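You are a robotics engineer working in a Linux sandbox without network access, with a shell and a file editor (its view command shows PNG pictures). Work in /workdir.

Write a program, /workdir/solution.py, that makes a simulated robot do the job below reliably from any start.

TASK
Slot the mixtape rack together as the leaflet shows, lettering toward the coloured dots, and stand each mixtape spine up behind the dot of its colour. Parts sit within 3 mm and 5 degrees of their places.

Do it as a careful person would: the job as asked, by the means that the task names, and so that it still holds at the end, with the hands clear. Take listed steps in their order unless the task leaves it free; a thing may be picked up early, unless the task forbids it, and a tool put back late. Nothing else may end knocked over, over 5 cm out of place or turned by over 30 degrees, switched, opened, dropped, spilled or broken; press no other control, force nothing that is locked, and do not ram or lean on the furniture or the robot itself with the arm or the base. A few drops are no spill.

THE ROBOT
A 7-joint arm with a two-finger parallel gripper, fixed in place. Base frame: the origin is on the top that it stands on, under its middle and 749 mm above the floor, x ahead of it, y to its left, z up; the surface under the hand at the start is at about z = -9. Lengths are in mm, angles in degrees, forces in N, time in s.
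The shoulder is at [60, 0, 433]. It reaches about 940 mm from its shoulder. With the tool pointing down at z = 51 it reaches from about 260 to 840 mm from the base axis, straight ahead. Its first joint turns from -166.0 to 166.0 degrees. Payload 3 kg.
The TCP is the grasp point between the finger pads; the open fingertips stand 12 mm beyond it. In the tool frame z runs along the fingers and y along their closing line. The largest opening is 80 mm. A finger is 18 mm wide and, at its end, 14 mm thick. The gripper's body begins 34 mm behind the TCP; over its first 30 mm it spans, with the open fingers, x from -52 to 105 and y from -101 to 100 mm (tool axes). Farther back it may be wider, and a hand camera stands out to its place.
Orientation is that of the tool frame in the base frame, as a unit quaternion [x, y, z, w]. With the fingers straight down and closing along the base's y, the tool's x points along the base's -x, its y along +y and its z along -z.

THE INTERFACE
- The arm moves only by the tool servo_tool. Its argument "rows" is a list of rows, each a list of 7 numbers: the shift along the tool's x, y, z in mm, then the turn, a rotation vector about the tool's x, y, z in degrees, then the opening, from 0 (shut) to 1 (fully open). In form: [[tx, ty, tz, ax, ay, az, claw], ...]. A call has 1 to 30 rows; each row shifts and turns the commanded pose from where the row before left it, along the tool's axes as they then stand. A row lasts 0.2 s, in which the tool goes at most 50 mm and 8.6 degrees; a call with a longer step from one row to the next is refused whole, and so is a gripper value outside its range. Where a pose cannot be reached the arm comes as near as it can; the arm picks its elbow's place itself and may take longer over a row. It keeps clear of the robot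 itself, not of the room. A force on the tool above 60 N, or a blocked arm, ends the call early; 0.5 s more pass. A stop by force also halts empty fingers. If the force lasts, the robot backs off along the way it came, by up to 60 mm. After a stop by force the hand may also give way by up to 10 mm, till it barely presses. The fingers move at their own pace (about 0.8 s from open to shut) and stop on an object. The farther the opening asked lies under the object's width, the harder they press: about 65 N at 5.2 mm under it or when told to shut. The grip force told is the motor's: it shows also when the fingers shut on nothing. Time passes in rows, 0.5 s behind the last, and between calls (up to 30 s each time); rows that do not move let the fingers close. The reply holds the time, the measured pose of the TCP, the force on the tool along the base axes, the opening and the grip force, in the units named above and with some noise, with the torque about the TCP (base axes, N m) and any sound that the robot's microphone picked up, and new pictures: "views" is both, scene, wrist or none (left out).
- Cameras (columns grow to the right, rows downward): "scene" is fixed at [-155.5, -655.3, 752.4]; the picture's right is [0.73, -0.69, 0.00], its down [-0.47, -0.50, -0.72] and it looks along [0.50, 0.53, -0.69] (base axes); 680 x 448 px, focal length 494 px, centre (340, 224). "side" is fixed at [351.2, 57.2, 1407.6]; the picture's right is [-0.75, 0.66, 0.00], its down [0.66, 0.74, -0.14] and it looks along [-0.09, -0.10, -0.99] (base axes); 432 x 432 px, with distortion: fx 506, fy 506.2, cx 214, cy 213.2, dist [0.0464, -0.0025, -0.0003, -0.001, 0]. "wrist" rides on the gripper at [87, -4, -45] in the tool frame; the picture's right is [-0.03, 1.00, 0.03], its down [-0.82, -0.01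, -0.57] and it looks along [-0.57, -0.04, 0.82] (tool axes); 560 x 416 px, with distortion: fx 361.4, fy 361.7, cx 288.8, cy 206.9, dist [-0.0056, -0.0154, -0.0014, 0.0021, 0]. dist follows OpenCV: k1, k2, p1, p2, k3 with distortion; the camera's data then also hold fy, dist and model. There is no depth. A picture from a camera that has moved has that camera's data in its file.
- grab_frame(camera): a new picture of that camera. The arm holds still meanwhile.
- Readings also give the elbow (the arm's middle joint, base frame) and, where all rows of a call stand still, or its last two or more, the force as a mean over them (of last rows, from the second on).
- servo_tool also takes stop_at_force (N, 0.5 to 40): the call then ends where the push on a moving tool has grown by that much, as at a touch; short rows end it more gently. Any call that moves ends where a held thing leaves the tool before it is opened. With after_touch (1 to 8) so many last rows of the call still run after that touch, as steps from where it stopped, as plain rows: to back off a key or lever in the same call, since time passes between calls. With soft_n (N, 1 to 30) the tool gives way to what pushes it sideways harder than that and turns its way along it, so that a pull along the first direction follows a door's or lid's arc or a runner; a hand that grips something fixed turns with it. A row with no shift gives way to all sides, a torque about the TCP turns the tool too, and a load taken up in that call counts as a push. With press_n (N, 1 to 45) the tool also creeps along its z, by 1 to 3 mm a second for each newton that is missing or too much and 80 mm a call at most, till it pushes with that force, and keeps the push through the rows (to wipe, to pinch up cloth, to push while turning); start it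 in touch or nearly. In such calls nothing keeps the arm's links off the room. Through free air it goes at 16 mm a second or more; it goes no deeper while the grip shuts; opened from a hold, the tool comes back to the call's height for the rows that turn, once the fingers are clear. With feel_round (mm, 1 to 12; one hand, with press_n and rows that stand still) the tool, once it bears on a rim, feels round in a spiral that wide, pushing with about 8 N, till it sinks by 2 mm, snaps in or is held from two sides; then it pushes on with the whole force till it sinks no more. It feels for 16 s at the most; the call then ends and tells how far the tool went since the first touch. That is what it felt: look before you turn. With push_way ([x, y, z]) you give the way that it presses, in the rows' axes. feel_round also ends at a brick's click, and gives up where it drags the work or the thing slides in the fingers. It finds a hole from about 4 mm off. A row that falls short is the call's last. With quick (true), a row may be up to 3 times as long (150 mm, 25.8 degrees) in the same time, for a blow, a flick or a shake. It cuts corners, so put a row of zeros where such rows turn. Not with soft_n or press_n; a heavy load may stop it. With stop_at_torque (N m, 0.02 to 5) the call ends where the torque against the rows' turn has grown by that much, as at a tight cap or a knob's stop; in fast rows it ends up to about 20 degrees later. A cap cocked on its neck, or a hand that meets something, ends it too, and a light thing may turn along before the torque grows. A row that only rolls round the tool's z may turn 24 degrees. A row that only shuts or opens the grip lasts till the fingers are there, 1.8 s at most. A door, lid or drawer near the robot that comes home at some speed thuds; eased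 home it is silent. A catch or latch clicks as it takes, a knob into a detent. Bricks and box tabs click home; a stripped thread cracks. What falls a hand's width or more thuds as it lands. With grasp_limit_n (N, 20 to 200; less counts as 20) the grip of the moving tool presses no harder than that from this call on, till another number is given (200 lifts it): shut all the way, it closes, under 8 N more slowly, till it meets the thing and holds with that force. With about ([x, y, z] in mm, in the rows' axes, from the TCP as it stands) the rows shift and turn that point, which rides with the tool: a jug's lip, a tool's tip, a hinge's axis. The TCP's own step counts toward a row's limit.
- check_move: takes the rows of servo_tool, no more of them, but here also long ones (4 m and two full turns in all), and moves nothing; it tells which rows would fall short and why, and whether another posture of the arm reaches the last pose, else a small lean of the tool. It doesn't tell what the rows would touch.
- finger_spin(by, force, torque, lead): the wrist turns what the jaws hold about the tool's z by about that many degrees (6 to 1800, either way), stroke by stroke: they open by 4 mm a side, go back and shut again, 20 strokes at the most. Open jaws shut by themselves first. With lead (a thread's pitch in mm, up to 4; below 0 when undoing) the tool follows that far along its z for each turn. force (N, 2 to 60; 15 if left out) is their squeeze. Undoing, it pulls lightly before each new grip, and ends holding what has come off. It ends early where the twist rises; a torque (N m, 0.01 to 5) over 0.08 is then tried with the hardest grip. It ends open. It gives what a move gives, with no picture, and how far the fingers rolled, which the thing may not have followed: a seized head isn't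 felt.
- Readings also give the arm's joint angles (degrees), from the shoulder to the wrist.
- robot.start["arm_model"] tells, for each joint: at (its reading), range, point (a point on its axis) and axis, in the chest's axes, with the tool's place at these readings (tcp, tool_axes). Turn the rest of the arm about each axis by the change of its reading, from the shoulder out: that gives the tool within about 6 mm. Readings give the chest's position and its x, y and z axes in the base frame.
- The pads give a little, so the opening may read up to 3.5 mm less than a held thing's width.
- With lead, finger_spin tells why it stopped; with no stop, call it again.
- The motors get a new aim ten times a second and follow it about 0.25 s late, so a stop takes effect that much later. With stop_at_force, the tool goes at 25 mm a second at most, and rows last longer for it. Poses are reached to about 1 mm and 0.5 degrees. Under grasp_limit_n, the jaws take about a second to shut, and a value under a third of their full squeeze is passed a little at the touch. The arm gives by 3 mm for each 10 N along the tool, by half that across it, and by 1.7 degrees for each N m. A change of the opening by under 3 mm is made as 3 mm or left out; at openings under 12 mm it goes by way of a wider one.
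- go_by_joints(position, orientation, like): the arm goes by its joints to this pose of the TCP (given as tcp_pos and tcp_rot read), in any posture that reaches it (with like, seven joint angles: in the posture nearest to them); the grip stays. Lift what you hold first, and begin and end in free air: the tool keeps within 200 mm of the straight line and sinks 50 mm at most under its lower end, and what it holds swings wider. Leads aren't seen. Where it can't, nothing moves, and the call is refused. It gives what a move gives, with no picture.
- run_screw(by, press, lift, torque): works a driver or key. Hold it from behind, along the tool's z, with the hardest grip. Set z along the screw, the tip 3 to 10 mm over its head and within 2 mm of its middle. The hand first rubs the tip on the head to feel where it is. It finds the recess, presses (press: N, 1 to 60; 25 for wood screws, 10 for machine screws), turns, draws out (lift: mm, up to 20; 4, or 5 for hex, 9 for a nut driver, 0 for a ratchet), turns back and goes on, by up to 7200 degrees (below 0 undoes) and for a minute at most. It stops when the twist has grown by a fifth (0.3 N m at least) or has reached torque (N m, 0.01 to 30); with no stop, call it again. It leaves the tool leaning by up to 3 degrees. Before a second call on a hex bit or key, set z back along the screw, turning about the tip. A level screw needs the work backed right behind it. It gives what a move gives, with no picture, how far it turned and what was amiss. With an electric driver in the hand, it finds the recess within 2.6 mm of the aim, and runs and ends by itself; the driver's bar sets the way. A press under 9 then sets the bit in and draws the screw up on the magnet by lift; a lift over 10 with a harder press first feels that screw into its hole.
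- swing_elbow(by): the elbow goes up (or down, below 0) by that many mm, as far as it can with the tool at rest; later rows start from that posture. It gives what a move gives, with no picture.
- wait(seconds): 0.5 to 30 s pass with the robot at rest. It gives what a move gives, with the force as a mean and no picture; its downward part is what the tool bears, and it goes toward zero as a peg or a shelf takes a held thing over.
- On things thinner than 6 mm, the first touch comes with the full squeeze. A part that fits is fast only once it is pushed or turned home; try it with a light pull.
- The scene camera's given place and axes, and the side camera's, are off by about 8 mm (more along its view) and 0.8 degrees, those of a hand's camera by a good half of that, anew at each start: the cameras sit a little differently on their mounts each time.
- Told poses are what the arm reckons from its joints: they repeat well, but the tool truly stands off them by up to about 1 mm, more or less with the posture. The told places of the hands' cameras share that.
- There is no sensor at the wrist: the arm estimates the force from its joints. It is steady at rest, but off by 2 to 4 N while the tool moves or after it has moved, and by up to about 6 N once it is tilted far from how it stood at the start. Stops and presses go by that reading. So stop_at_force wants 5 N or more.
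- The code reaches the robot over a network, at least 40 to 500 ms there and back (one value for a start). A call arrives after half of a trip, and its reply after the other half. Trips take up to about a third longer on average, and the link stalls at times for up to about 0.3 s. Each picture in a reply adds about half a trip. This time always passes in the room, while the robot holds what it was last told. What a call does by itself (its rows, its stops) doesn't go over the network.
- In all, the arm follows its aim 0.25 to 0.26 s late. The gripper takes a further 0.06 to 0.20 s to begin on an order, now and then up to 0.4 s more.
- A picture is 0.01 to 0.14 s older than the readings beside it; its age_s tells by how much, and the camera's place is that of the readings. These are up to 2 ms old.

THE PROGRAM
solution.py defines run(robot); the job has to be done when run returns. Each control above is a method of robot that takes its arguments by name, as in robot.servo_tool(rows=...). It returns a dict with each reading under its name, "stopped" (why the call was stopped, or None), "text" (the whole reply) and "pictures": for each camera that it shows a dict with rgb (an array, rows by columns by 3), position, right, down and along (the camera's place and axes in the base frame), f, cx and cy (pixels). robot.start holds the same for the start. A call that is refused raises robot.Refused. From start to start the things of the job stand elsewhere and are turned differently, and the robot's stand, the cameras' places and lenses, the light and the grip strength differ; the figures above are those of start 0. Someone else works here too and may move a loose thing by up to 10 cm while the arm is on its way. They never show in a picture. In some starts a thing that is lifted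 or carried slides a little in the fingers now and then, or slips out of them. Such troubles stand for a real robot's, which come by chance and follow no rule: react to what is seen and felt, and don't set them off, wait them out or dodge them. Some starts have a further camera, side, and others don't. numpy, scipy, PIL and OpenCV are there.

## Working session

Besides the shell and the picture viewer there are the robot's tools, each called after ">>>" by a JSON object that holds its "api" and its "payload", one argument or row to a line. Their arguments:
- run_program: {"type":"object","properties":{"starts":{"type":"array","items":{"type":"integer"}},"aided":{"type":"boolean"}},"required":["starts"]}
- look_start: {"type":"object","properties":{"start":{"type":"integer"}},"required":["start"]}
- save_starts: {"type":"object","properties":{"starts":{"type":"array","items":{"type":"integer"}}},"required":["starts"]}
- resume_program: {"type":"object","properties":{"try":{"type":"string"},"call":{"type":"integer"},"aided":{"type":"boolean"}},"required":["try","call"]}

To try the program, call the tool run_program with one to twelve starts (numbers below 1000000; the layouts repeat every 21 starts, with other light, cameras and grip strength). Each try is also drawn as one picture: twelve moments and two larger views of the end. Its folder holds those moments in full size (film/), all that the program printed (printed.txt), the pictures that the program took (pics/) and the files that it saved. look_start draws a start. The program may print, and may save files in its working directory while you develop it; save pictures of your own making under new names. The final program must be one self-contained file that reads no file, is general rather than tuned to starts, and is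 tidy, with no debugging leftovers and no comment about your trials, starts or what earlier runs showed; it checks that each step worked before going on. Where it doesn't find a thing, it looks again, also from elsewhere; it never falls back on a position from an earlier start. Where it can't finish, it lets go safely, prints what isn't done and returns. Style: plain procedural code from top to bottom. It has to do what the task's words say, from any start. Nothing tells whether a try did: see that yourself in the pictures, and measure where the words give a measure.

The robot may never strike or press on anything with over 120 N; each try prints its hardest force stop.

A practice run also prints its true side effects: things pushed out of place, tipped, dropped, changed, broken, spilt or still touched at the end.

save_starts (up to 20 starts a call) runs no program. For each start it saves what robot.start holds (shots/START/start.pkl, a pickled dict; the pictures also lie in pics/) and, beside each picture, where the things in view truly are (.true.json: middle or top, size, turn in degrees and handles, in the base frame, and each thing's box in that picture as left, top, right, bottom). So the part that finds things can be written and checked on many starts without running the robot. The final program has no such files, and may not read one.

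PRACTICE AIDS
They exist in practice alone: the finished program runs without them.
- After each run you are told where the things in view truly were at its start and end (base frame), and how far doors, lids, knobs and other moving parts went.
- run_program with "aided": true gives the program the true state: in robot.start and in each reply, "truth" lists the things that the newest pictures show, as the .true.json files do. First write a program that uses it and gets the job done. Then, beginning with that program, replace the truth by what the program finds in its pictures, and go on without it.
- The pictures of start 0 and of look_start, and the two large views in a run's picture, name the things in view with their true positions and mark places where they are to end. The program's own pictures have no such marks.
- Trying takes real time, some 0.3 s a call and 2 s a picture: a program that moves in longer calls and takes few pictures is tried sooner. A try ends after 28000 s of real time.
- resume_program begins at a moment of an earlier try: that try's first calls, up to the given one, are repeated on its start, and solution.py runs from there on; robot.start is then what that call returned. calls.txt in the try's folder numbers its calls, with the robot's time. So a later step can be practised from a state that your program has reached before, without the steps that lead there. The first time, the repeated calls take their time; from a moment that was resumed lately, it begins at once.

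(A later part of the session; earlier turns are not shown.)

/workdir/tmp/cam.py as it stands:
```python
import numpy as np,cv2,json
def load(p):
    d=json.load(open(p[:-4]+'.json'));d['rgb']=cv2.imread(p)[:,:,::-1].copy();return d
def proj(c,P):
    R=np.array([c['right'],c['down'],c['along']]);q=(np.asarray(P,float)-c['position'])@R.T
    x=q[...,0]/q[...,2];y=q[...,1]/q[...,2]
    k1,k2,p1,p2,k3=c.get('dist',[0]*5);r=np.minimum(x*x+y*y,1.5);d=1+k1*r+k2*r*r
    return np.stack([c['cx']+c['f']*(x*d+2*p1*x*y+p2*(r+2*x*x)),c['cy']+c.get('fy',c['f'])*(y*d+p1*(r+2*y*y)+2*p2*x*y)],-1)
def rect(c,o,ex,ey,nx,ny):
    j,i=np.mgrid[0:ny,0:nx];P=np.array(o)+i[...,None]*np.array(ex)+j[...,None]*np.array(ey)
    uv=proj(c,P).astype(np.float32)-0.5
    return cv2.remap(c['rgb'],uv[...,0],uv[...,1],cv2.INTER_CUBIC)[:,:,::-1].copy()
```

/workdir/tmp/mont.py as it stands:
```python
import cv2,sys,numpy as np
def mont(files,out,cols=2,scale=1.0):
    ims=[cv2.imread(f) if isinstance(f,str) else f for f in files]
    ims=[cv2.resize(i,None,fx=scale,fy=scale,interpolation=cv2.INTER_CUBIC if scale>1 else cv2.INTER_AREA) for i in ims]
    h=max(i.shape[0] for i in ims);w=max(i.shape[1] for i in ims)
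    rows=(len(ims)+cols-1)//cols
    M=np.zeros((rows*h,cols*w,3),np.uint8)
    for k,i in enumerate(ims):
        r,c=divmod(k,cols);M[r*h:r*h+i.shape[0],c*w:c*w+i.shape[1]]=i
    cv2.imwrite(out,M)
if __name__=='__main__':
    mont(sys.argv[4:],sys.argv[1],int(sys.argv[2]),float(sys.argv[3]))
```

```bash
cd /workdir && cat src/g_survey.py src/h_grasp.py
```

```text
# ---------------------------------------------------------------- looking round

# Views of the kit: the point looked at in the base's frame, the distance, the bearing and the slant.
BASE_VIEWS = [(10, 0, 370, 180, 8), (-10, 0, 350, 0, 12)]
PART_VIEWS = [(0, 270, 340, 0, 12), (0, 230, 360, -90, 22), (0, -210, 340, -90, 22), (0, -300, 340, 0, 12),
              (0, -250, 360, 90, 22), (0, 210, 340, 90, 22)]


def base_in(world, view, near):
    """The bare base as one picture of the hand camera shows it near a point, or None."""
    scales = world["scale"] * np.array([0.94, 0.98, 1.02, 1.06])
    for likeness, pose, scale in base_candidates(view, near, 400, range(0, 180, 3), scales, 3)[:4]:
        eye = view["camera"][:3, 3]
        base = guess("base", shift(*(pose[:3, 3] - eye) * (world["scale"] / scale - 1)) @ pose, (6, 6, 15, 0.7, 0.7, 2))
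        fit(world, [view], [base], reaches=(5, 5, 3, 3, 2, 2))
        log("base_in", round(likeness, 2), round(base["match"], 2), round(base["shown"]), six_of(base["pose"]))  #dev
        if likeness > 0.35 and base["match"] > 0.65 and base["shown"] > 100:
            return base["pose"]
    return None


def find_base(robot, world):
    """Looks where the fixed cameras suggest the base, and then all round."""
    hints = [base_candidates(view_of(robot.grab_frame(camera=name)["pictures"][name]), (300, 0, 0), 720,
                             range(0, 180, 4), [world["scale"]], 4)[0]
             for name in robot.start["pictures"] if name != "wrist"]
    places = [pose for _, pose, _ in sorted(hints, key=lambda hint: -hint[0])]
    for place in places + [turn(z=angle) @ shift(x=430) for angle in (0, -40, 40, -80, 80)]:
        outward = np.degrees(np.arctan2(place[1, 3], place[0, 3]))
        bearing = heading(place) + 180 * (np.cos(np.radians(heading(place) - outward)) < 0)
        view = look(robot, world, place[:3, 3], 430, bearing, 15)
        pose = base_in(world, view, place[:3, 3]) if view else None
        if pose is not None:
            return pose, view
    raise Trouble("the rack's base is nowhere to be seen")


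def patch_colours(world, views, points):
    """The colours at some points, for each picture that shows most of them."""
    seen = [visible(world, view, points, world["things"]) for view in views]
    return [colours_at(view, project(view, points[None, shown]))[0] + 1
            for view, shown in zip(views, seen) if shown.mean() > 0.6]


def ring_colour(world, views, base, bay, radius):
    """The colour on a circle round the middle of a bay's dot."""
    angles = np.arange(12) * np.pi / 6
    ring = np.c_[DOT_X + radius * np.cos(angles), bay + radius * np.sin(angles), np.full(12, BASE_TOP)]
    return typical(patch_colours(world, views, moved(base, ring * world["scale"])))


def typical(patches):
    """The usual colour of a patch, from those pictures in which glare washes it out least."""
    colours = sorted((np.median(patch, 0) for patch in patches), key=lambda colour: -np.ptp(np.log(colour)))
    return np.median(colours[:2], 0) if colours else np.ones(3)


def dottiness(world, views, base):
    return np.median([np.ptp(np.log(ring_colour(world, views, base, bay, 2) / ring_colour(world, views, base, bay, 7.5)))
                      for bay in BAYS])


def views_of(robot, world, frame, plan):
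    views = [look(robot, world, moved(frame, [(x, y, 30)])[0], distance, heading(frame) + bearing, slant)
             for x, y, distance, bearing, slant in plan]
    return [view for view in views if view]


def measure_base(robot, world):
    """Finds the base and its front, and measures on it the kit's scale and how the hand camera truly sits."""
    pose, view = find_base(robot, world)
    pose = max((pose, pose @ turn(z=180)), key=lambda way_round: dottiness(world, [view], way_round))
    kit = shift(*pose[:3, 3]) @ turn(z=heading(pose))
    world.update(kit=kit, floor=kit[2, 3] + 125)
    sightings = [(view, pose)] + [(view, base_in(world, view, kit[:3, 3])) for view in views_of(robot, world, kit, BASE_VIEWS)]
    base, views, hits = guess("base", kit, BASE_SPREAD), [], []
    for view, pose in sightings:
        if pose is not None:
            alone = guess("base", pose @ turn(z=180 * (apart(pose, kit)[1] > 90)), BASE_SPREAD)
            hits += [(len(views), 0, dict(hit, thing=base)) for _, _, hit in all_hits(world, [view], [alone], [], 2)]
            views.append(view)
    for reach in (100, 10, 2):
        adjust(world, views, [base], hits, reach, True)
    fit(world, views, [base], reaches=(4, 2.5, 2), calibrate=True)
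    if len(views) < 2 or base["match"] < 0.7:
        raise Trouble("the pictures of the base don't agree")
    world.update(base=base, things=[base], level=base["pose"][2, 3])
    return views


def survey(robot, world):
    """Finds the base, the dots' colours and the parts."""
    views = measure_base(robot, world)
    base = world["base"]
    views += views_of(robot, world, base["pose"], PART_VIEWS)
    fit(world, views, [base], reaches=(6, 4, 2.5, 2), calibrate=True)
    world["level"] = base["pose"][2, 3]
    find_parts(world, views)
    world.update(floor=world["level"], headroom=TRAVEL_HEIGHT)

    # A touch on a rib of the base gives the height more surely than the pictures do.
    rib = base["pose"] @ shift(0, BAYS[3] / 2 * world["scale"], RIB_TOP * world["scale"])
    error = press(robot, world, base, rib, 6, 22) - rib[2, 3]
    log("level", world["level"], "touch", error)  #dev
    world["mount"] = shift(*np.mean([view["tool"][2, :3] for view in views], 0) * error) @ world["mount"]
    for view in views:
        view.update(slack=np.eye(4), camera=view["tool"] @ world["mount"])
    for thing in world["things"]:
        spread = (8, 8, 0.3, 0.1, 0.1, 3) if thing is base else STANDING_SPREAD[thing["kind"]]
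        thing.update(guess(thing["kind"], raised(thing["pose"], error), spread))
    fit(world, views, world["things"], reaches=(7, 5, 3, 2, 2), calibrate=True)
    world.update(kit=base["pose"], level=base["pose"][2, 3], floor=base["pose"][2, 3])
    log("mount", six_of(inverse(world["told_mount"]) @ world["mount"]), round(world["scale"], 3), six_of(base["pose"]), np.abs([six_of(v["slack"]) for v in views]).max(0))  #dev
    take_stock(world, views)
    read_dots(robot, world, views)
    dump(world, views)  #dev


def read_dots(robot, world, views):
    """Takes the dots' colours. In full light two may look alike; they are looked at from all sides, so the hand shades them."""
    base = world["base"]["pose"]
    for count, (slant, bearing) in enumerate(itertools.product((35, 12, 50), (180, 0, 90, -90, 135, -45, 45, -135))):
        world["dots"] = tints([ring_colour(world, views, base, bay, 1.2) for bay in BAYS])
        unlike, pair = min((np.linalg.norm(world["dots"][a] - world["dots"][b]), (a, b))
                           for a, b in itertools.combinations(range(len(BAYS)), 2))
        log("dots", unlike, pair)  #dev
        if unlike > 0.25:
            break
        x, y = np.array([DOT_X, BAYS[pair[count % 2]]]) * world["scale"]
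        views += views_of(robot, world, base, [(x, y, 160, bearing, slant)])


def forget(world, thing):
    world["things"] = [other for other in world["things"] if other is not thing]


def rack_shape(world):
    """The base with all that is set in it, as one shape."""
    back = inverse(placed(world, world["base"], None))
    return shape([dict(part, frame=back @ placed(world, thing, None) @ part["frame"]) for thing in world["things"]
                  if thing is world["base"] or thing.get("job") for part in thing["form"]["prisms"]])


def refit(world, views, thing, spread, nudges=(), least=0.6):
    """Measures a thing afresh where it is believed to be and, if it matches poorly, at places nudged from there.

    Tells whether it was found, or None if the pictures don't show its place. What is set in the base goes with it.
    """
    whole = thing is world["base"]
    rides = [other is thing or bool(whole and other.get("job")) for other in world["things"]]
    others = [other for other, along in zip(world["things"], rides) if not along]
    form, pivot = rack_shape(world) if whole else thing["form"], guess(thing["kind"], thing["pose"], 0, thing["held"])["pivot"]
    best = None
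    for nudge in [np.eye(4), *nudges]:
        trial = dict(guess(thing["kind"], thing["pose"] @ pivot @ nudge @ inverse(pivot), spread, thing["held"]), form=form)
        fit(world, [dict(view) for view in views], [trial], others, (12, 8, 5, 3, 2) if thing["held"] else (7, 4, 3, 2, 2))
        trial["evidence"] = trial["shown"] * (trial["match"] - 0.5)
        if best is None or trial["evidence"] > best["evidence"] + 0.04 * best["shown"] + 0.7:
            best = trial
        if trial["shown"] < 2 or (trial is best and trial["match"] > 0.87 and (thing["held"] or np.allclose(nudge, np.eye(4)))):
            break
    log("  refit", thing["kind"], "held" * thing["held"], six_of(inverse(thing["pose"] @ pivot) @ best["pose"] @ pivot), round(best["match"], 2), round(best["shown"]))  #dev
    if best["match"] < least:
        return None if best["shown"] < 15 else False
    change = best["pose"] @ inverse(thing["pose"])
    for other in itertools.compress(world["things"], rides):
        other["pose"] = change @ other["pose"]
    return True


def find_rack(world, views):
    """Searches for the base, with all that is set in it, round the place where it last stood."""
    base, form = world["base"], rack_shape(world)
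    points, tangents = moved(placed(world, base, None), form["points"][::16]), form["tangents"][::16] @ base["pose"][:3, :3].T
    seen = [visible(world, view, points, [dict(base, form=form)]) for view in views]
    shifts = np.array([shift(x, y) for x, y in itertools.product(range(-114, 115, 3), repeat=2) if np.hypot(x, y) < 115])
    found = []
    for angle in np.arange(-30, 31, 1.5):
        changes = base["pose"] @ shifts @ turn(z=angle) @ inverse(base["pose"])
        likeness = sum(support(view, changes, points[some], tangents[some])[0].sum(1) for view, some in zip(views, seen))
        found.append((likeness.max(), shifts[likeness.argmax()] @ turn(z=angle)))
    nudges = [nudge for _, nudge in sorted(found, key=lambda entry: -entry[0])[:4]]
    if not refit(world, views, base, RACK_SPREAD, nudges):
        raise Trouble("the rack can't be found again")


def take_stock(world, views):
    """Brings all that is known about the things into line with new pictures."""
    for view in views:
        if "edges" not in view:
            trace(view)
    if refit(world, views, world["base"], RACK_SPREAD, AROUND) is False:
        find_rack(world, views)
    for part in world["things"][1:]:
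        spread, least = (SEATED_SPREAD, 0.6) if part.get("job") else (STANDING_SPREAD, 0.82)
        if not part["held"] and refit(world, views, part, spread[part["kind"]], least=least) is False:
            forget(world, part)
    find_parts(world, views)
    for tape in world["things"]:
        if tape["kind"] == "tape" and not tape["held"]:
            along, rim = np.linspace(-0.47, 0.47, 24), (-0.35, 0.35)
            for patch in ((along, rim, [1]), ([-0.5], rim, 0.6 + along / 2), ([0.5], rim, 0.6 + along / 2)):
                tape["colours"] = tape.get("colours", []) + patch_colours(world, views, face_points(world, tape, *patch))


def look_round(robot, world, point, bearings=(0, 90, -90)):
    frame = shift(*point[:2], world["level"]) @ turn(z=heading(world["kit"]))
    views = views_of(robot, world, frame, [(0, 0, 360, bearing, 16) for bearing in bearings])
    if views:
        take_stock(world, views)


def face_points(world, part, xs, ys, zs):
    """A grid on a part, given in shares of its length, thickness and height."""
    return moved(part["pose"], np.array(list(itertools.product(xs, ys, zs))) * size_of(world, part["kind"]))


def tints(colours):
    """Hue and saturation, freed of the light's own colour, as points whose distance tells how unlike they are."""
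    palest = min(colours, key=lambda colour: np.ptp(np.log(colour)))
    colours = np.array(colours) / (palest if np.ptp(np.log(palest)) < 0.2 else 1)
    red, green, blue = colours.T / colours.max(1)
    points = np.c_[red - (green + blue) / 2, (green - blue) * 0.866]
    saturation = np.linalg.norm(points, axis=1, keepdims=True)
    return np.c_[points / (saturation + 0.07), 0.7 * saturation]


def lettering(world, views, sign, side):
    """How much writing the pictures show on one face of the sign; None if they don't show that face."""
    points = face_points(world, sign, np.linspace(-0.28, 0.28, 90), [side / 2], (0.72, 0.78, 0.84))
    facing = [view for view in views if unit(view["camera"][:3, 3] - points.mean(0)) @ sign["pose"][:3, 1] * side > 0.12]
    contrasts = [abs(np.diff(np.log(patch[:, 0] + 25))).mean() for patch in patch_colours(world, facing, points)]
    return np.median(contrasts) if contrasts else None


# ---------------------------------------------------------------- choosing a grip

GRIP_DEPTH = {"divider": 7, "sign": 8, "rail": 6, "tape": 5}
FINGER_ROOM = {"divider": 14, "sign": 16, "rail": 14, "tape": 5.5}


def raised(pose, height):
    return shift(z=height) @ pose


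def seats(world, job):
    """The poses in the rack that are right for a job's part."""
    base, kind = world["base"]["pose"], job["kind"]
    seat = base @ shift(*np.r_[job["at"], SEAT_Z[kind]] * world["scale"]) @ turn(z=-90 * (kind in ("sign", "rail")))
    return [seat] if kind == "sign" else [seat, seat @ turn(z=180)]


def way_out(world, thing):
    """Shifts that take a part out of its holder, and from under the robot's stand where that overhangs it."""
    pose, half = bounds(world, thing)
    for aside in (0, -15, 15, -30, 30, -45, 45):
        sideways = unit(pose[:3, 1] * [1, 1, 0]) * aside
        way = [shift(z=18)] + [shift(*sideways + [0, 0, height]) for height in range(20, 150, 20)]
        if box_gap(way[1:], [(pose, half)], STAND).min() > 8:
            return way
    return [shift(z=height) for height in range(20, 150, 20)]


def way_in():
    return [shift(z=height) for height in range(20, 130, 20)]


def ladder(world, kind, grip, pose, way):
    """What it costs to hold a part at a pose and along a way from there, and the postures for that."""
    part = bounds(world, {"kind": kind, "pose": inverse(grip)})
    return posture_chain(world, np.array([np.eye(4)] + way) @ pose @ grip, HAND + [part])


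def crampedness(world, thing, grip, pose, way):
    boxes, tools = obstacles(world, thing) + STAND, np.array([np.eye(4)] + way[:4]) @ pose @ grip
    gap = min(box_gap(tools, HAND, boxes).min(),
              box_gap(tools, fingers(size_of(world, thing["kind"])[1]), boxes).min() * 3 + 10)
    return 6 * max(1 - gap / 12, 0) ** 2 if gap > 1 else np.inf


def choose_grip(world, thing, goals, refused=()):
    """The tool's pose on a part, the part's lean as it is gripped, and which of the goals to take it to."""
    kind = thing["kind"]
    length, _, height = size_of(world, kind)
    leave, best = way_out(world, thing), (np.inf,)
    step, usual = (15, 45) if length > 200 else (7, 16)
    most = int((length / 2 - 18) // step)
    for leans in ((0,), (-3, 3, -6, 6)):
        options = []
        for offset, flip, pitch in itertools.product(range(-most, most + 1), (0, 180), (0, -10, 10, -20, 20, -30, 30)):
            grip = shift(offset * step, 0, height - GRIP_DEPTH[kind]) @ turn(z=flip) @ turn(y=180 + pitch)
            if not any(np.allclose(grip, other) for other in refused):
                options += [((offset * step / usual) ** 2 + abs(pitch) / 7 + lean ** 2 / 4, grip, lean, number)
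                            for lean in leans for number in range(len(goals))]
        for price, grip, lean, number in sorted(options, key=lambda option: option[0]):
            ends, tops = ((thing["pose"] @ turn(x=lean), leave), (goals[number], way_in())), []
            for pose, way in ends:
                price += crampedness(world, thing, grip, pose, way) if price < best[0] else 0
            for pose, way in ends:
                if price < best[0]:
                    cost, postures = ladder(world, kind, grip, pose, way)
                    price += cost
                    tops += list(postures[-1:])
            if len(tops) == 2 and price + np.linalg.norm(tops[0] - tops[1]) / 200 < best[0]:
                best = (price + np.linalg.norm(tops[0] - tops[1]) / 200, grip, lean, number)
        if best[0] < np.inf:
            world["price"] = best[0]  #dev
            return best[1:]
    raise Trouble("no grip reaches both the part and its place")
```

```bash
cd /workdir && cat src/i_work.py; cat tmp/devtail.py; cat tmp/ed.py; cat tmp/dev.py
```

```text
# ---------------------------------------------------------------- taking a part and putting it in

# Heights over its seat at which a part is aimed a last time, and under which it has entered its joint.
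AIM_HEIGHT = {"divider": 40, "sign": 50, "rail": 50, "tape": 58}
ENTERED = {"divider": 17, "sign": 26, "rail": 26, "tape": 8}
BOARD_PROBES = [(x, 0) for x in (0, 4, -4, 8, -8, 12, -12)]
PROBES = {"divider": [(0, 0), (0, 0.8), (0, -0.8), (1.8, 0), (-1.8, 0), (0, 1.6), (0, -1.6)],
          "sign": BOARD_PROBES, "rail": BOARD_PROBES, "tape": [(0, 0), (0, 0), (1.5, 0), (-1.5, 0), (4, 0), (-4, 0)]}
LENGTHWISE = [shift(x=side * x) for x in (5, 10, 16, 22, 28) for side in (-1, 1)]
AROUND = [shift(x, y) for x in (0, -4, 4) for y in (0, -3, 3, -6, 6)][1:]
SLIDES = [shift(x, 0, z) @ turn(y=pitch) for pitch in (0, -4, 4) for z in (0, -3, -6, -9) for x in (0, -3, 3, -7, 7)]


def is_board(part):
    return part["kind"] in ("sign", "rail")


def press(robot, world, thing, spot, force, doubt):
    """Presses with shut fingers on a spot whose height is known to within `doubt`. Returns the height that is felt."""
    way, boxes, choices = [shift(z=height) for height in (0, 25, 50, 75)], obstacles(world, thing) + STAND, []
    for angle, lean in itertools.product(range(0, 360, 30), (0, -15, 15)):
        tool = spot @ turn(z=angle) @ turn(y=180 + lean) @ shift(z=-12)
        gap = min(box_gap([tool], HAND, obstacles(world) + STAND)[0], box_gap([tool], fingers(0), boxes)[0] + 10)
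        cost, postures = posture_chain(world, np.array(way) @ tool, HAND) if gap > 3 else (np.inf, [])
        if len(postures) == len(way):
            choices.append((cost + abs(lean) + 20 * max(1 - gap / (10 + doubt), 0), tool, postures[-1], lean))
    if not choices:
        raise Trouble("the fingers can't reach the spot to press on")
    _, tool, posture, lean = min(choices, key=lambda choice: choice[0])
    set_opening(robot, world, 0)
    travel(robot, world, posture)
    slide(robot, world, (raised(tool, doubt), 5), (raised(tool, -doubt - 0.4 * force), 1), stop_at_force=force)
    felt, height = world["reply"]["stopped"], world["tool"][2, 3] - 12 - 8 * np.sin(np.radians(abs(lean)))
    slide(robot, world, (raised(tool, 75), 15))
    if not felt or height > spot[2, 3] + doubt:
        raise Trouble("the fingers did not meet the spot where it was seen")
    return height


def look_at_board(robot, world, board):
    """Measures the sign or the rail from both sides. The sign's frame is set so that its lettering faces -y."""
    views = views_of(robot, world, board["pose"], [(0, 0, 370, bearing, 18) for bearing in (90, -90)])
    if views and not refit(world, views, board, STANDING_SPREAD[board["kind"]], LENGTHWISE):
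        raise Trouble("it is not where it was")
    if board["kind"] == "sign":
        front, back = (lettering(world, views, board, side) for side in (-1, 1))
        log("lettering", front, back)  #dev
        if front is None and back is None:
            raise Trouble("neither of its faces can be seen")
        if (front or 0.07) < (back or 0.07):
            board["pose"] = board["pose"] @ turn(z=180)


def holds(world, part):
    return abs(world["reply"]["gripper_width"] - size_of(world, part["kind"])[1] + 1) < 3


def check_hold(world, part):
    if not holds(world, part):
        raise Trouble("the fingers don't hold it")


def pull_free(robot, world, part):
    """Draws a held part out of its holder. One that is wedged askew would lift the tray, so it is tipped out."""
    tool, length = world["aim"], size_of(world, part["kind"])[0]
    if slide(robot, world, (raised(tool, 6), 1.5), (raised(tool, 18), 3), stop_at_force=9):
        return
    pose = tool @ part["pose"]
    straighten = turn(z=-np.clip((heading(world["kit"]) - heading(pose) + 45) % 90 - 45, -2, 2))
    for end in sorted((-1, 1), key=lambda end: -end * inverse(part["pose"])[0, 3]):
        check_hold(world, part)
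        slide(robot, world, (tool, 2), stop_at_force=20)
        corner = pose @ shift(x=end * length / 2)
        for angle in (6.5, 8.5, 11):
            log("  stuck", world["reply"]["force"], world["reply"]["gripper_width"], world["reply"]["stopped"])  #dev
            tipped = raised(corner, -1.5) @ turn(y=end * angle) @ inverse(corner) @ tool
            slide(robot, world, (tipped, 0.8), (tipped @ straighten, 1), stop_at_force=28)
            if world["reply"]["stopped"]:
                break
            if world["reply"]["force"][2] > -9 and slide(robot, world, (raised(world["aim"], 16), 2), stop_at_force=9):
                return
    raise Trouble("it is stuck in its holder")


def take(robot, world, part, job):
    """Grips a part and lifts it. Returns the number of the seat for which the grip is meant."""
    kind = part["kind"]
    if is_board(part):
        look_at_board(robot, world, part)
    grip, lean, number = choose_grip(world, part, seats(world, job), job["failed grips"])
    way = way_out(world, part)
    postures = ladder(world, kind, grip, part["pose"] @ turn(x=lean), way)[1]
    way = way[:len(postures) - 1]
    log("take", kind, six_of(grip), lean, number, len(way), round(world["price"], 1))  #dev
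    job["failed grips"].append(grip)
    set_opening(robot, world, 44)
    travel(robot, world, postures[:5][-1])
    job["failed grips"].pop()
    before = part["pose"]
    spread, nudges = ((0.3, 2, 0.5, 1.5, 0.1, 1), AROUND[:4]) if is_board(part) else (STANDING_SPREAD[kind], AROUND + LENGTHWISE)
    if not refit(world, [snap(robot, world)], part, spread, nudges, 0.7) or apart(before, part["pose"])[0] > 7:
        raise Trouble("it is not where it was")
    tool = part["pose"] @ turn(x=lean) @ grip
    set_opening(robot, world, size_of(world, kind)[1] + FINGER_ROOM[kind])
    world["way back"] = [step @ tool for step in way[:5]]
    if not slide(robot, world, (way[1] @ raised(tool, 6), 5), (raised(tool, 20), 4), (tool, 4), stop_at_force=8):
        job["failed grips"].append(grip)
        raise Trouble("the fingers did not get round it")
    set_opening(robot, world, 0)
    log("  width", world["reply"]["gripper_width"], round(size_of(world, kind)[1], 1), world["reply"]["force"])  #dev
    check_hold(world, part)
    in_hand = six_of(grip @ inverse(world["tool"]) @ part["pose"] @ turn(x=lean)) * [1, 0, 1, 0, 1, 0]
    part.update(held=True, job=None, origin=(part["pose"] @ turn(x=lean), way), pose=inverse(grip) @ pose_of(in_hand))
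    pull_free(robot, world, part)
    slide(robot, world, *[(step @ tool, 5) for step in way[1:]], stop_at_force=10)
    log("  lifted", world["reply"]["force"], world["reply"]["gripper_width"], world["reply"]["stopped"])  #dev
    check_hold(world, part)
    if world["reply"]["stopped"] or world["reply"]["force"][2] < -12:
        raise Trouble("it caught on something")
    return number


def aim(robot, world, part, job, number, at_rack=True):
    """Looks at the held part and the rack. Returns the tool's pose at which the part would sit in its seat."""
    check_hold(world, part)
    view = snap(robot, world)
    if is_board(part):
        refit(world, [view], part, (0.01, 0.5, 0.6, 0.15, 0.4, 0.15), [shift(y=0.8), shift(y=-0.8)] + SLIDES[::5])
    else:
        refit(world, [view], part, (1.5, 0.5, 1.5, 0.2, 1.5, 0.2), SLIDES)
    true_error(world, part)  #dev
    if at_rack and not refit(world, [view], world["base"], RACK_SPREAD, AROUND):
        raise Trouble("the rack is not where it was")
    return seats(world, job)[number] @ inverse(part["pose"])


def push_home(robot, world, kind, home):
    """Lowers the held part into its seat, gently till it has entered its joint. Returns how far it stays above."""
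    legs = [(raised(home, AIM_HEIGHT[kind] - 3), 2), (raised(home, ENTERED[kind] + 14), 2), (raised(home, -2), 1.2)]
    slide(robot, world, *legs, stop_at_force=9)
    left = world["tool"][2, 3] - home[2, 3]
    log("  end", six_of(inverse(home) @ world["tool"]), world["reply"]["stopped"], world["reply"]["force"])  #dev
    for force in (15,) * int(left > 1.5) if kind == "tape" else (20, 30, 40):
        if left > ENTERED[kind] or (force > 20 and left < 1):
            break
        slide(robot, world, (raised(home, -3 - 0.35 * force), 1), stop_at_force=force)
        left = world["tool"][2, 3] - home[2, 3]
        log("  pressed", force, six_of(inverse(home) @ world["tool"]), world["reply"]["stopped"], world["reply"]["force"])  #dev
    return left


def let_go(robot, world, part, pose):
    part.update(held=False, pose=pose)
    set_opening(robot, world, size_of(world, part["kind"])[1] + FINGER_ROOM[part["kind"]] * 0.75)
    slide(robot, world, (raised(world["aim"], 22), 4), stop_at_force=10)
    slide(robot, world, (raised(world["aim"], 50), 15))


def put_in(robot, world, part, job, number):
    kind = part["kind"]
    postures = ladder(world, kind, inverse(part["pose"]), seats(world, job)[number], way_in())[1]
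    job["failed grips"].append(inverse(part["pose"]))
    if len(postures) < 4:
        raise Trouble("this grip doesn't reach its place")
    travel(robot, world, postures[-1])
    job["failed grips"].pop()
    clear_of_sign = shift(*world["base"]["pose"][:3, 0] * -6 * (kind == "tape"))
    for probe in PROBES[kind]:
        home = aim(robot, world, part, job, number)
        top = world["tool"][2, 3] - home[2, 3]
        slide(robot, world, (clear_of_sign @ raised(home, top), 3), (clear_of_sign @ raised(home, AIM_HEIGHT[kind]), 5),
              stop_at_force=9)
        home = aim(robot, world, part, job, number, kind != "tape") @ part["pose"] @ shift(*probe) @ inverse(part["pose"])
        left = push_home(robot, world, kind, home)
        check_hold(world, part)
        if left < ENTERED[kind] - 5:
            part["job"] = job
            return let_go(robot, world, part, raised(seats(world, job)[number], max(left, 0)))
        slide(robot, world, (raised(world["aim"], top - left), 5), stop_at_force=12)
    raise Trouble("it does not go in")


def misfit(world, part):
    """How far the two lower corners of a part in the rack are from their places, along the part's axes."""
    length = size_of(world, part["kind"])[0]
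    seat = min(seats(world, part["job"]), key=lambda seat: apart(seat, part["pose"])[1])
    corners = np.array([(-length / 2, 0, 0), (length / 2, 0, 0)])
    return moved(inverse(seat) @ part["pose"], corners) - corners


def sits_right(world, part):
    off = misfit(world, part)
    return np.linalg.norm(off.mean(0)) < 2.7 and abs(off).max() < 3.5


def settle(robot, world, part):
    """Looks at a part that has been let go in the rack, and presses down an end of it that stands high."""
    length, _, height = size_of(world, part["kind"])
    tilts = [shift(z=rise) @ turn(y=side * np.degrees(2 * rise / length)) for rise in (3, 6, 9) for side in (-1, 0, 1)]
    views = [] if is_board(part) else [snap(robot, world)]
    for force in (20, 30, 38, 38, None):
        plan = [(0, 0, 330, 0, 40)] if is_board(part) else [(0, part["job"]["at"][1], 280, 0, 25)]
        views = views or views_of(robot, world, world["base"]["pose"], plan)
        if not (views and refit(world, views, world["base"], RACK_SPREAD, AROUND) and refit(world, views, part, SEATED_SPREAD[part["kind"]], tilts)):
            raise Trouble("it isn't seen in its place")
        off, views = misfit(world, part), []
        log("  misfit", off.ravel())  #dev
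        if off[:, 2].max() < 1.5 or force is None:
            break
        spot = part["pose"] @ shift(0.32 * length * np.clip(off[1, 2] - off[0, 2], -1, 1), 0, height)
        press(robot, world, part, spot, 12 if part["kind"] == "tape" else force, 6 + off[:, 2].max())
    if not sits_right(world, part):
        raise Trouble("it doesn't sit right")


# ---------------------------------------------------------------- the job

# Places round the base at which to look for a part that is missing.
SEARCH = [(0, 0), (0, 300), (0, -300), (-170, 0), (-150, 400), (-150, -400), (150, -450), (100, 480)]


def part_for(world, job):
    parts = [thing for thing in world["things"] if thing["kind"] == job["kind"]]
    if job["kind"] == "tape" and parts:
        unlike = ((world["dots"][:, None] - tints([typical(tape["colours"]) for tape in parts])) ** 2).sum(2)
        parts = [parts[number] for bay, number in zip(*linear_sum_assignment(unlike)) if BAYS[bay] == job["at"][1]]
    free = [part for part in parts if not part.get("job") or part["job"] is job]
    return min(free, key=lambda part: apart(part["pose"], seats(world, job)[0])[0], default=None)


def do_job(robot, world, job):
    for x, y in SEARCH:
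        if not missing(world, job["kind"]):
            break
        look_round(robot, world, moved(world["kit"], [(x, y, 0)])[0], (30, -120))
    part = part_for(world, job)
    if part is None:
        raise Trouble("it isn't seen standing anywhere")
    part["job"] = job if apart(part["pose"], seats(world, job)[0])[0] < 18 else None
    if not part["job"] or (job["kind"] == "tape" and not sits_right(world, part)):
        put_in(robot, world, part, job, take(robot, world, part, job))
    settle(robot, world, part)


def rise(robot, world):
    """Takes the hand up from the work, by the way that it came down."""
    legs = [(pose, 4) for pose in world.pop("way back", [])
            if pose[2, 3] > world["tool"][2, 3] and apart(pose, world["tool"])[0] < 110]
    last = legs[-1][0] if legs else world["aim"]
    slide(robot, world, *legs, (raised(last, max(world["floor"] + 230 - last[2, 3], 0)), 5), stop_at_force=12)


def back_off(robot, world):
    """Frees the hand and takes it up. A part that it still holds is put back where it came from."""
    part = next((thing for thing in world["things"] if thing["held"]), None)
    if part and holds(world, part):
        origin, way = part["origin"]
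        tools = [step @ origin @ inverse(part["pose"]) for step in way[::-1] + [shift(z=-2)]]
        if np.linalg.norm((tools[-1] - world["tool"])[:2, 3]) > 50:
            rise(robot, world)
            postures = ladder(world, part["kind"], inverse(part["pose"]), origin, way)[1]
            if len(postures) < 4:
                raise Trouble("it can't be put back")
            travel(robot, world, postures[-1])
        slide(robot, world, *[(tool, 2) for tool in tools if tool[2, 3] < world["tool"][2, 3]], (tools[-1], 2), stop_at_force=8)
        let_go(robot, world, part, origin)
    elif part:
        forget(world, part)
    if world["opening"] == 0 and world["reply"]["gripper_width"] > 1:
        set_opening(robot, world, min(world["reply"]["gripper_width"] + 5, 80))
    rise(robot, world)


def work_at(robot, world, job):
    """Tries a job till it is done, with a fresh look round after each trouble. Tells whether it is done."""
    for _ in range(6):
        try:
            if "trouble at" in world:
                back_off(robot, world)
                look_round(robot, world, world.pop("trouble at"))
                true_changes(world)  #dev
            do_job(robot, world, job)
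            return True
        except (Trouble, robot.Refused) as trouble:
            print(f"{job['name']}: {trouble}")
            log("TROUBLE", job["name"], trouble, six_of(world["tool"]))  #dev
            if "standing" in str(trouble) or _ == 2: raise SystemError  #dev
            world.setdefault("trouble at", world["tool"][:3, 3])
    return False


def run(robot):
    DEV["robot"] = robot  #dev
    mount = inverse(told_tool(robot.start)) @ told_camera(robot.start["pictures"]["wrist"])
    world = {"told_mount": mount, "mount": mount, "scale": 0.97, "things": [], "floor": 300, "headroom": 0, "opening": 80}
    places = [("divider", f"divider {number}", (0, y)) for number, y in enumerate(SLOTS, 1)]
    places += [("sign", "the sign", (NOTCH_X, 0)), ("rail", "the front rail", (-NOTCH_X, 0))]
    places += [("tape", f"the mixtape for dot {number}", (0, y)) for number, y in enumerate(BAYS, 1)]
    jobs = [{"kind": kind, "name": name, "at": at, "failed grips": []} for kind, name, at in places]
    note(world, robot.start, told_tool(robot.start))
    slide(robot, world, (raised(world["aim"], max(380 - world["aim"][2, 3], 0)), 30))
    survey(robot, world)
    for job in jobs:
        work_at(robot, world, job)
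    rise(robot, world)
    print("done")


DEV = {'truth':[]}
KIND={'rack divider':'divider','front rail':'rail','rack sign':'sign','tape rack base':'base'}
def log(*a):
    np.set_printoptions(suppress=True,precision=1,linewidth=170,formatter={'float_kind':lambda x:'%.1f'%x})
    with open("log.txt","a") as f: print(*[("STOP" if isinstance(x,str) and "as much as was asked" in x else round(float(x),3) if isinstance(x,(float,np.floating)) else x) for x in a],file=f)
def dump(world,views):
    import pickle
    V=[{k:(x.astype(np.float16) if k=='image' else x) for k,x in v.items() if k not in('edges','lines')} for v in views]
    pickle.dump(dict(views=V,ordered=True,world={k:x for k,x in world.items() if k!='reply'},truth=DEV['robot'].start.get('truth')),open('survey.pkl','wb'))
def snap(robot,world):
    import pickle
    r=robot.grab_frame(camera="wrist");DEV['truth']=r.get('truth') or []
    v=wrist_view(world, r["pictures"]["wrist"], world["reply"]["gripper_width"]);DEV['n']=DEV.get('n',0)+1
    log(' snap',DEV['n'],'t',world['reply']['time_s'])
    with open('snaps.pkl','ab') as f: T=[{k:x for k,x in t.items() if k not in('form','colours')} for t in world['things']];pickle.dump(({k:x for k,x in world.items() if k!='reply'}|{'truth':DEV['truth'],'things':T,'base':T[0] if T else None},v['width']),f)
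    return v
def _kind(t): return KIND.get(t['name'],'tape' if t['name'].endswith('mixtape') else None)
def true_error(world,part):
    P=world['tool']@bounds(world,part)[0]
    e=[(moved(inverse(P),[t['centre']])[0],t['tilt'],np.ptp(t['foot_top_z'])-size_of(world,part['kind'])[2]) for t in DEV['truth'] if _kind(t)==part['kind']]
    if e: log('  true',*min(e,key=lambda x:np.linalg.norm(x[0])))
def true_changes(world):
    for t in DEV['truth']:
        if _kind(t) and min([np.linalg.norm(bounds(world,x)[0][:3,3]-t['centre']) for x in world['things'] if x['kind']==_kind(t)]+[999])>4: log('UNKNOWN',t['name'],t['centre'],t['yaw'],t['tilt'],t['foot_top_z'])
_note=note
def note(world,reply,aim):
    _note(world,reply,aim)
    x={k:v for k,v in reply.items() if k not in DEV['robot'].start and k!='stops so far' and 'allow' not in k and 'mean' not in k and 'as much as' not in str(v)}
    if x: log('  !!',reply['time_s'],str(x)[:150],reply['tcp_pos'])

_run=run
def run(robot):
    import time
    t=time.time()
    try: _run(robot)
    except SystemError: print('gave up')
    r=robot.grab_frame(camera='scene')
    import pickle;pickle.dump(r.get('truth'),open('end.pkl','wb'));log('END real',round(time.time()-t),'cpu',round(time.process_time()))
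def sub(f,a,b):
    import glob
    f=glob.glob('/workdir/src/'+f+'_*.py')[0] if len(f)==1 else f
    s=open(f).read(); assert s.count(a)==1,(f,a,s.count(a)); open(f,'w').write(s.replace(a,b))
def between(f,a,b,new):
    import glob
    f=glob.glob('/workdir/src/'+f+'_*.py')[0] if len(f)==1 else f
    s=open(f).read();i=s.index(a);j=s.index(b,i) if b else len(s);open(f,'w').write(s[:i]+new+s[j:])
import sys,glob,json,pickle,os,time;sys.path.insert(0,'/workdir/tmp')
from cam import load
from mont import mont
for _f in sorted(glob.glob('/workdir/src/[a-y]_*.py')): exec(compile(open(_f).read(),_f,'exec'))
np.set_printoptions(suppress=True,precision=2,linewidth=170)
def draw(world,view,things,scale=2,others=()):
    im=cv2.resize(np.clip(255*(view['image']/255)**0.7,0,255).astype(np.uint8)[:,:,::-1],None,fx=scale,fy=scale,interpolation=cv2.INTER_CUBIC)
    for t in things:
        h=edge_hits(world,view,t,things+list(others),2)
        if not h: continue
        uv=(project(view,moved(placed(world,t,view),SHAPES[t['kind']]['points'][h['expected']]))+.5)*scale-.5
        for p,g in zip(uv,h['confirmed']): cv2.circle(im,(int(p[0]*4),int(p[1]*4)),3,(0,255,0) if g else (0,0,255),-1,cv2.LINE_AA,2)
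    return im
KIND={'rack divider':'divider','front rail':'rail','rack sign':'sign','tape rack base':'base'}
def truth_things(T):
    out=[]
    for t in T:
        k=KIND.get(t['name'],'tape' if t['name'].endswith('mixtape') else None)
        if k: out.append(dict(guess(k,shift(*t['centre'][:2],t['foot_top_z'][0])@turn(z=t['yaw']+(90 if k=='base' else 0)),[1,1,1,.2 if k=='base' else 2,.2,1]),name=t['name']))
    return out
def shot(s):
    st=pickle.load(open(f'/workdir/shots/{s}/start.pkl','rb'));T=json.load(open(f'/workdir/shots/{s}/pics/000_scene.true.json'))['things']
    things=truth_things(T);sg=[t for t in things if t['kind']=='sign'][0];scale=[t for t in T if t['name']=='rack sign'][0]['size'][0]/370
    if not any(t['kind']=='base' for t in things): things.append(dict(guess('base',sg['pose']@turn(z=-90)@shift(x=-131.5*scale),[1]*6),name='base'))
    return st,things,scale
SHOTS=sorted(int(x) for x in os.listdir('/workdir/shots'))
def log(*a):
    if os.environ.get('V'): print(*a)
def replay(d):
    D=pickle.load(open(d+'/survey.pkl','rb'));views=D['views']
    for v in views: v['image']=v['image'].astype(np.float32);v['slack']=np.eye(4)
    world=dict(told_mount=D['told_mount'],mount=D['told_mount'],scale=.97,things=[])
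    queue=views if D.get('ordered') else [views[0],views[-2],views[-1]]+views[1:-2]
    queue=list(queue)
    def nxt(*a):
        if not queue: return None
        v=queue.pop(0);v['camera']=v['tool']@world['mount'];return v
    def fb(r,w):
        v=nxt();return base_in(w,v,D['kit'][:3,3]),v
    globals().update(look=nxt,find_base=fb)
    return world,survey(None,world),D
def snaps(d):
    out=[];f=open(d+'/snaps.pkl','rb');pics=sorted(glob.glob(d+'/pics/*wrist.png'),key=lambda p:int(os.path.basename(p).split('_')[0]))[1:]
    for p in pics:
        try: w,width=pickle.load(f)
        except EOFError: break
        [t.update(form=SHAPES[t['kind']]) for t in w['things']];out.append((w,p,width))
    return out
def snapview(S,k):
    w,p,width=S[k];return w,wrist_view(w,load(p),width)
```

```bash
cd /workdir && ls runs | tail -20; grep -e '!!' -e TROUBLE -e UNKNOWN runs/022_*/log.txt | cut -c1-200; cat tmp/fin.py; cat tmp/lg.sh; nproc; free -g
```

```text
017_start1
018_start1
019_start21
019_start4
019_start7
019_start9
021_start4
021_start9
022_start22
022_start23
022_start24
022_start25
022_start26
022_start27
022_start28
022_start29
022_start31
022_start32
022_start33
022_start34
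runs/022_start23/log.txt:TROUBLE divider 1 it doesn't sit right [297.7 -103.8 227.6 -49.7 -149.0 -6.1]
runs/022_start23/log.txt:UNKNOWN rack divider [299.0, -97.0, 38.0] 149.0 0 [8.0, 68.0]
runs/022_start23/log.txt:UNKNOWN tape rack base [213.0, -237.0, 19.0] -122.0 0 [3.0, 35.0]
runs/022_start23/log.txt:TROUBLE divider 3 it is not where it was [388.0 34.3 118.8 49.1 173.2 -0.7]
runs/022_start23/log.txt:UNKNOWN rack divider [241.0, -191.0, 38.0] 149.0 0 [8.0, 68.0]
runs/022_start23/log.txt:  !! 645.1 {'stopped in row 9': 'the held thing left the tool; the commanded pose is now the measured one'} [-32.4, -467.3, 124.8]
runs/022_start23/log.txt:TROUBLE the mixtape for dot 2 the fingers don't hold it [-32.4 -467.3 124.8 47.3 173.6 0.0]
runs/022_start23/log.txt:UNKNOWN rack divider [242.0, -191.0, 38.0] 149.0 0 [8.0, 68.0]
runs/022_start23/log.txt:UNKNOWN rack sign [264.0, -268.0, 81.0] -121.0 0 [32.0, 130.0]
runs/022_start23/log.txt:UNKNOWN white mixtape [20.0, -412.0, 37.0] 148.0 0 [3.0, 72.0]
runs/022_start23/log.txt:TROUBLE the mixtape for dot 2 there is no clear way for the arm [-23.1 -472.1 209.8 -49.1 -172.9 -0.0]
runs/022_start23/log.txt:UNKNOWN rack divider [242.0, -191.0, 38.0] 149.0 0 [8.0, 68.0]
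runs/022_start23/log.txt:UNKNOWN rack sign [264.0, -268.0, 81.0] -121.0 0 [32.0, 130.0]
runs/022_start23/log.txt:UNKNOWN red mixtape [289.0, -115.0, 58.0] 148.0 0 [24.0, 92.0]
runs/022_start23/log.txt:UNKNOWN white mixtape [20.0, -412.0, 37.0] 148.0 0 [3.0, 72.0]
runs/022_start23/log.txt:TROUBLE the mixtape for dot 2 there is no clear way for the arm [-22.4 -472.5 209.4 -49.1 -172.9 0.2]
runs/022_start24/log.txt:  !! 97.2 {'stopped in row 6': 'the held thing left the tool; the commanded pose is now the measured one'} [300.4, 69.4, 97.6]
runs/022_start24/log.txt:TROUBLE divider 1 the fingers don't hold it [300.4 69.4 97.6 8.3 -159.5 1.8]
runs/022_start24/log.txt:TROUBLE divider 1 it doesn't sit right [294.4 2.8 237.5 8.7 -161.8 -1.1]
runs/022_start24/log.txt:TROUBLE divider 1 it doesn't sit right [294.9 2.5 236.4 8.7 -161.8 -1.3]
runs/022_start25/log.txt:  !! 639.5 {'stopped in row 9': 'the held thing left the tool; the commanded pose is now the measured one'} [395.1, 151.7, 114.3]
runs/022_start25/log.txt:TROUBLE the mixtape for dot 6 the fingers don't hold it [395.1 151.7 114.3 -9.3 -159.8 -2.3]
runs/022_start25/log.txt:  !! 679.1 {'stopped in row 8': 'the held thing left the tool; the commanded pose is now the measured one'} [400.8, 152.0, 116.3]
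runs/022_start25/log.txt:TROUBLE the mixtape for dot 6 the fingers don't hold it [400.8 152.0 116.3 -9.7 -159.5 -1.6]
runs/022_start25/log.txt:  !! 718.8 {'stopped in row 1': 'the held thing left the tool; the commanded pose is now the measured one'} [406.4, 150.6, 83.7]
runs/022_start25/log.txt:TROUBLE the mixtape for dot 6 the fingers don't hold it [406.4 150.6 83.7 -178.5 9.7 16.5]
runs/022_start27/log.txt:TROUBLE the front rail the rack is not where it was [265.9 -135.8 187.9 -133.4 110.6 11.7]
runs/022_start27/log.txt:  !! 397.7 {'out of reach, approached as far as the arm can': 'row 9 (row 9: joint 5, 6 at its end (1 is at the shoulder); short by 4.0 mm and 0.0 degrees)'} [265.9, -136.1, 2
runs/022_start27/log.txt:  !! 433.5 {'out of reach, approached as far as the arm can': 'row 26 (row 26: joint 5, 6 at its end (1 is at the shoulder); short by 4.0 mm and 0.0 degrees)'} [198.2, -143.0,
runs/022_start29/log.txt:TROUBLE the mixtape for dot 1 there is no clear way for the arm [225.4 -631.0 207.9 -20.0 -178.7 0.4]
runs/022_start29/log.txt:TROUBLE the mixtape for dot 1 there is no clear way for the arm [224.0 -631.7 208.4 -20.1 -178.6 0.4]
runs/022_start29/log.txt:TROUBLE the mixtape for dot 1 it doesn't sit right [280.3 -115.1 160.6 -20.1 -178.2 -0.2]
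runs/022_start31/log.txt:  !! 171.1 {'stopped in row 5': 'the held thing left the tool; the commanded pose is now the measured one'} [285.2, -572.6, 96.0]
runs/022_start31/log.txt:TROUBLE divider 3 the fingers don't hold it [285.2 -572.6 96.0 5.0 179.8 -2.2]
runs/022_start31/log.txt:TROUBLE the mixtape for dot 1 it doesn't sit right [275.8 -392.0 161.7 5.6 179.2 0.0]
runs/022_start32/log.txt:TROUBLE the mixtape for dot 1 the fingers did not get round it [283.9 -792.9 94.3 169.7 -9.5 29.6]
runs/022_start32/log.txt:TROUBLE the mixtape for dot 1 the fingers did not get round it [276.8 -792.6 94.3 169.9 -9.3 29.4]
runs/022_start32/log.txt:TROUBLE the mixtape for dot 1 the fingers did not get round it [269.4 -792.0 94.3 170.0 -9.0 29.3]
runs/022_start34/log.txt:TROUBLE divider 3 it doesn't sit right [609.5 42.1 229.3 163.1 -67.2 11.3]
runs/022_start34/log.txt:TROUBLE the mixtape for dot 6 the fingers did not get round it [849.3 226.7 85.4 148.6 -72.2 42.5]
runs/022_start34/log.txt:UNKNOWN red mixtape [445.0, -41.0, 60.0] 130.0 0 [27.0, 93.0]
exec(open('tmp/dev.py').read())
NAMES='red orange yellow green teal blue purple pink white'.split()
for d in sorted(glob.glob('runs/'+sys.argv[1]+'_*')):
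    S=snaps(d);T={}
    for tr in [s[0]['truth'] for s in S]+[pickle.load(open(d+'/end.pkl','rb'))]:
        for t in tr or []: T[t['name']]=t
    w=S[-1][0];s=w['scale'];o=''
    for n,b in zip(NAMES,BAYS):
        t=T.get(n+' mixtape')
        e=moved(inverse(w['base']['pose']),[t['centre']])[0]-np.array([0,b,56])*s
        if np.linalg.norm(e)<15: o+=' | %.0f %.0f %.1f t%d'%(*e,t['tilt'])
    print(d[14:],o)
#!/bin/bash
# usage: lg.sh start pattern before after
d=$(ls -d runs/*_start$1 | tail -1)
grep -v -e ^cand -e base_in -e '0.0 0$' $d/log.txt | grep -m1 -B$3 -A$4 -e "$2" | cut -c1-150
2
               total        used        free      shared  buff/cache   available
Mem:               3           0           3           0           0           3
Swap:              0           0           0
```

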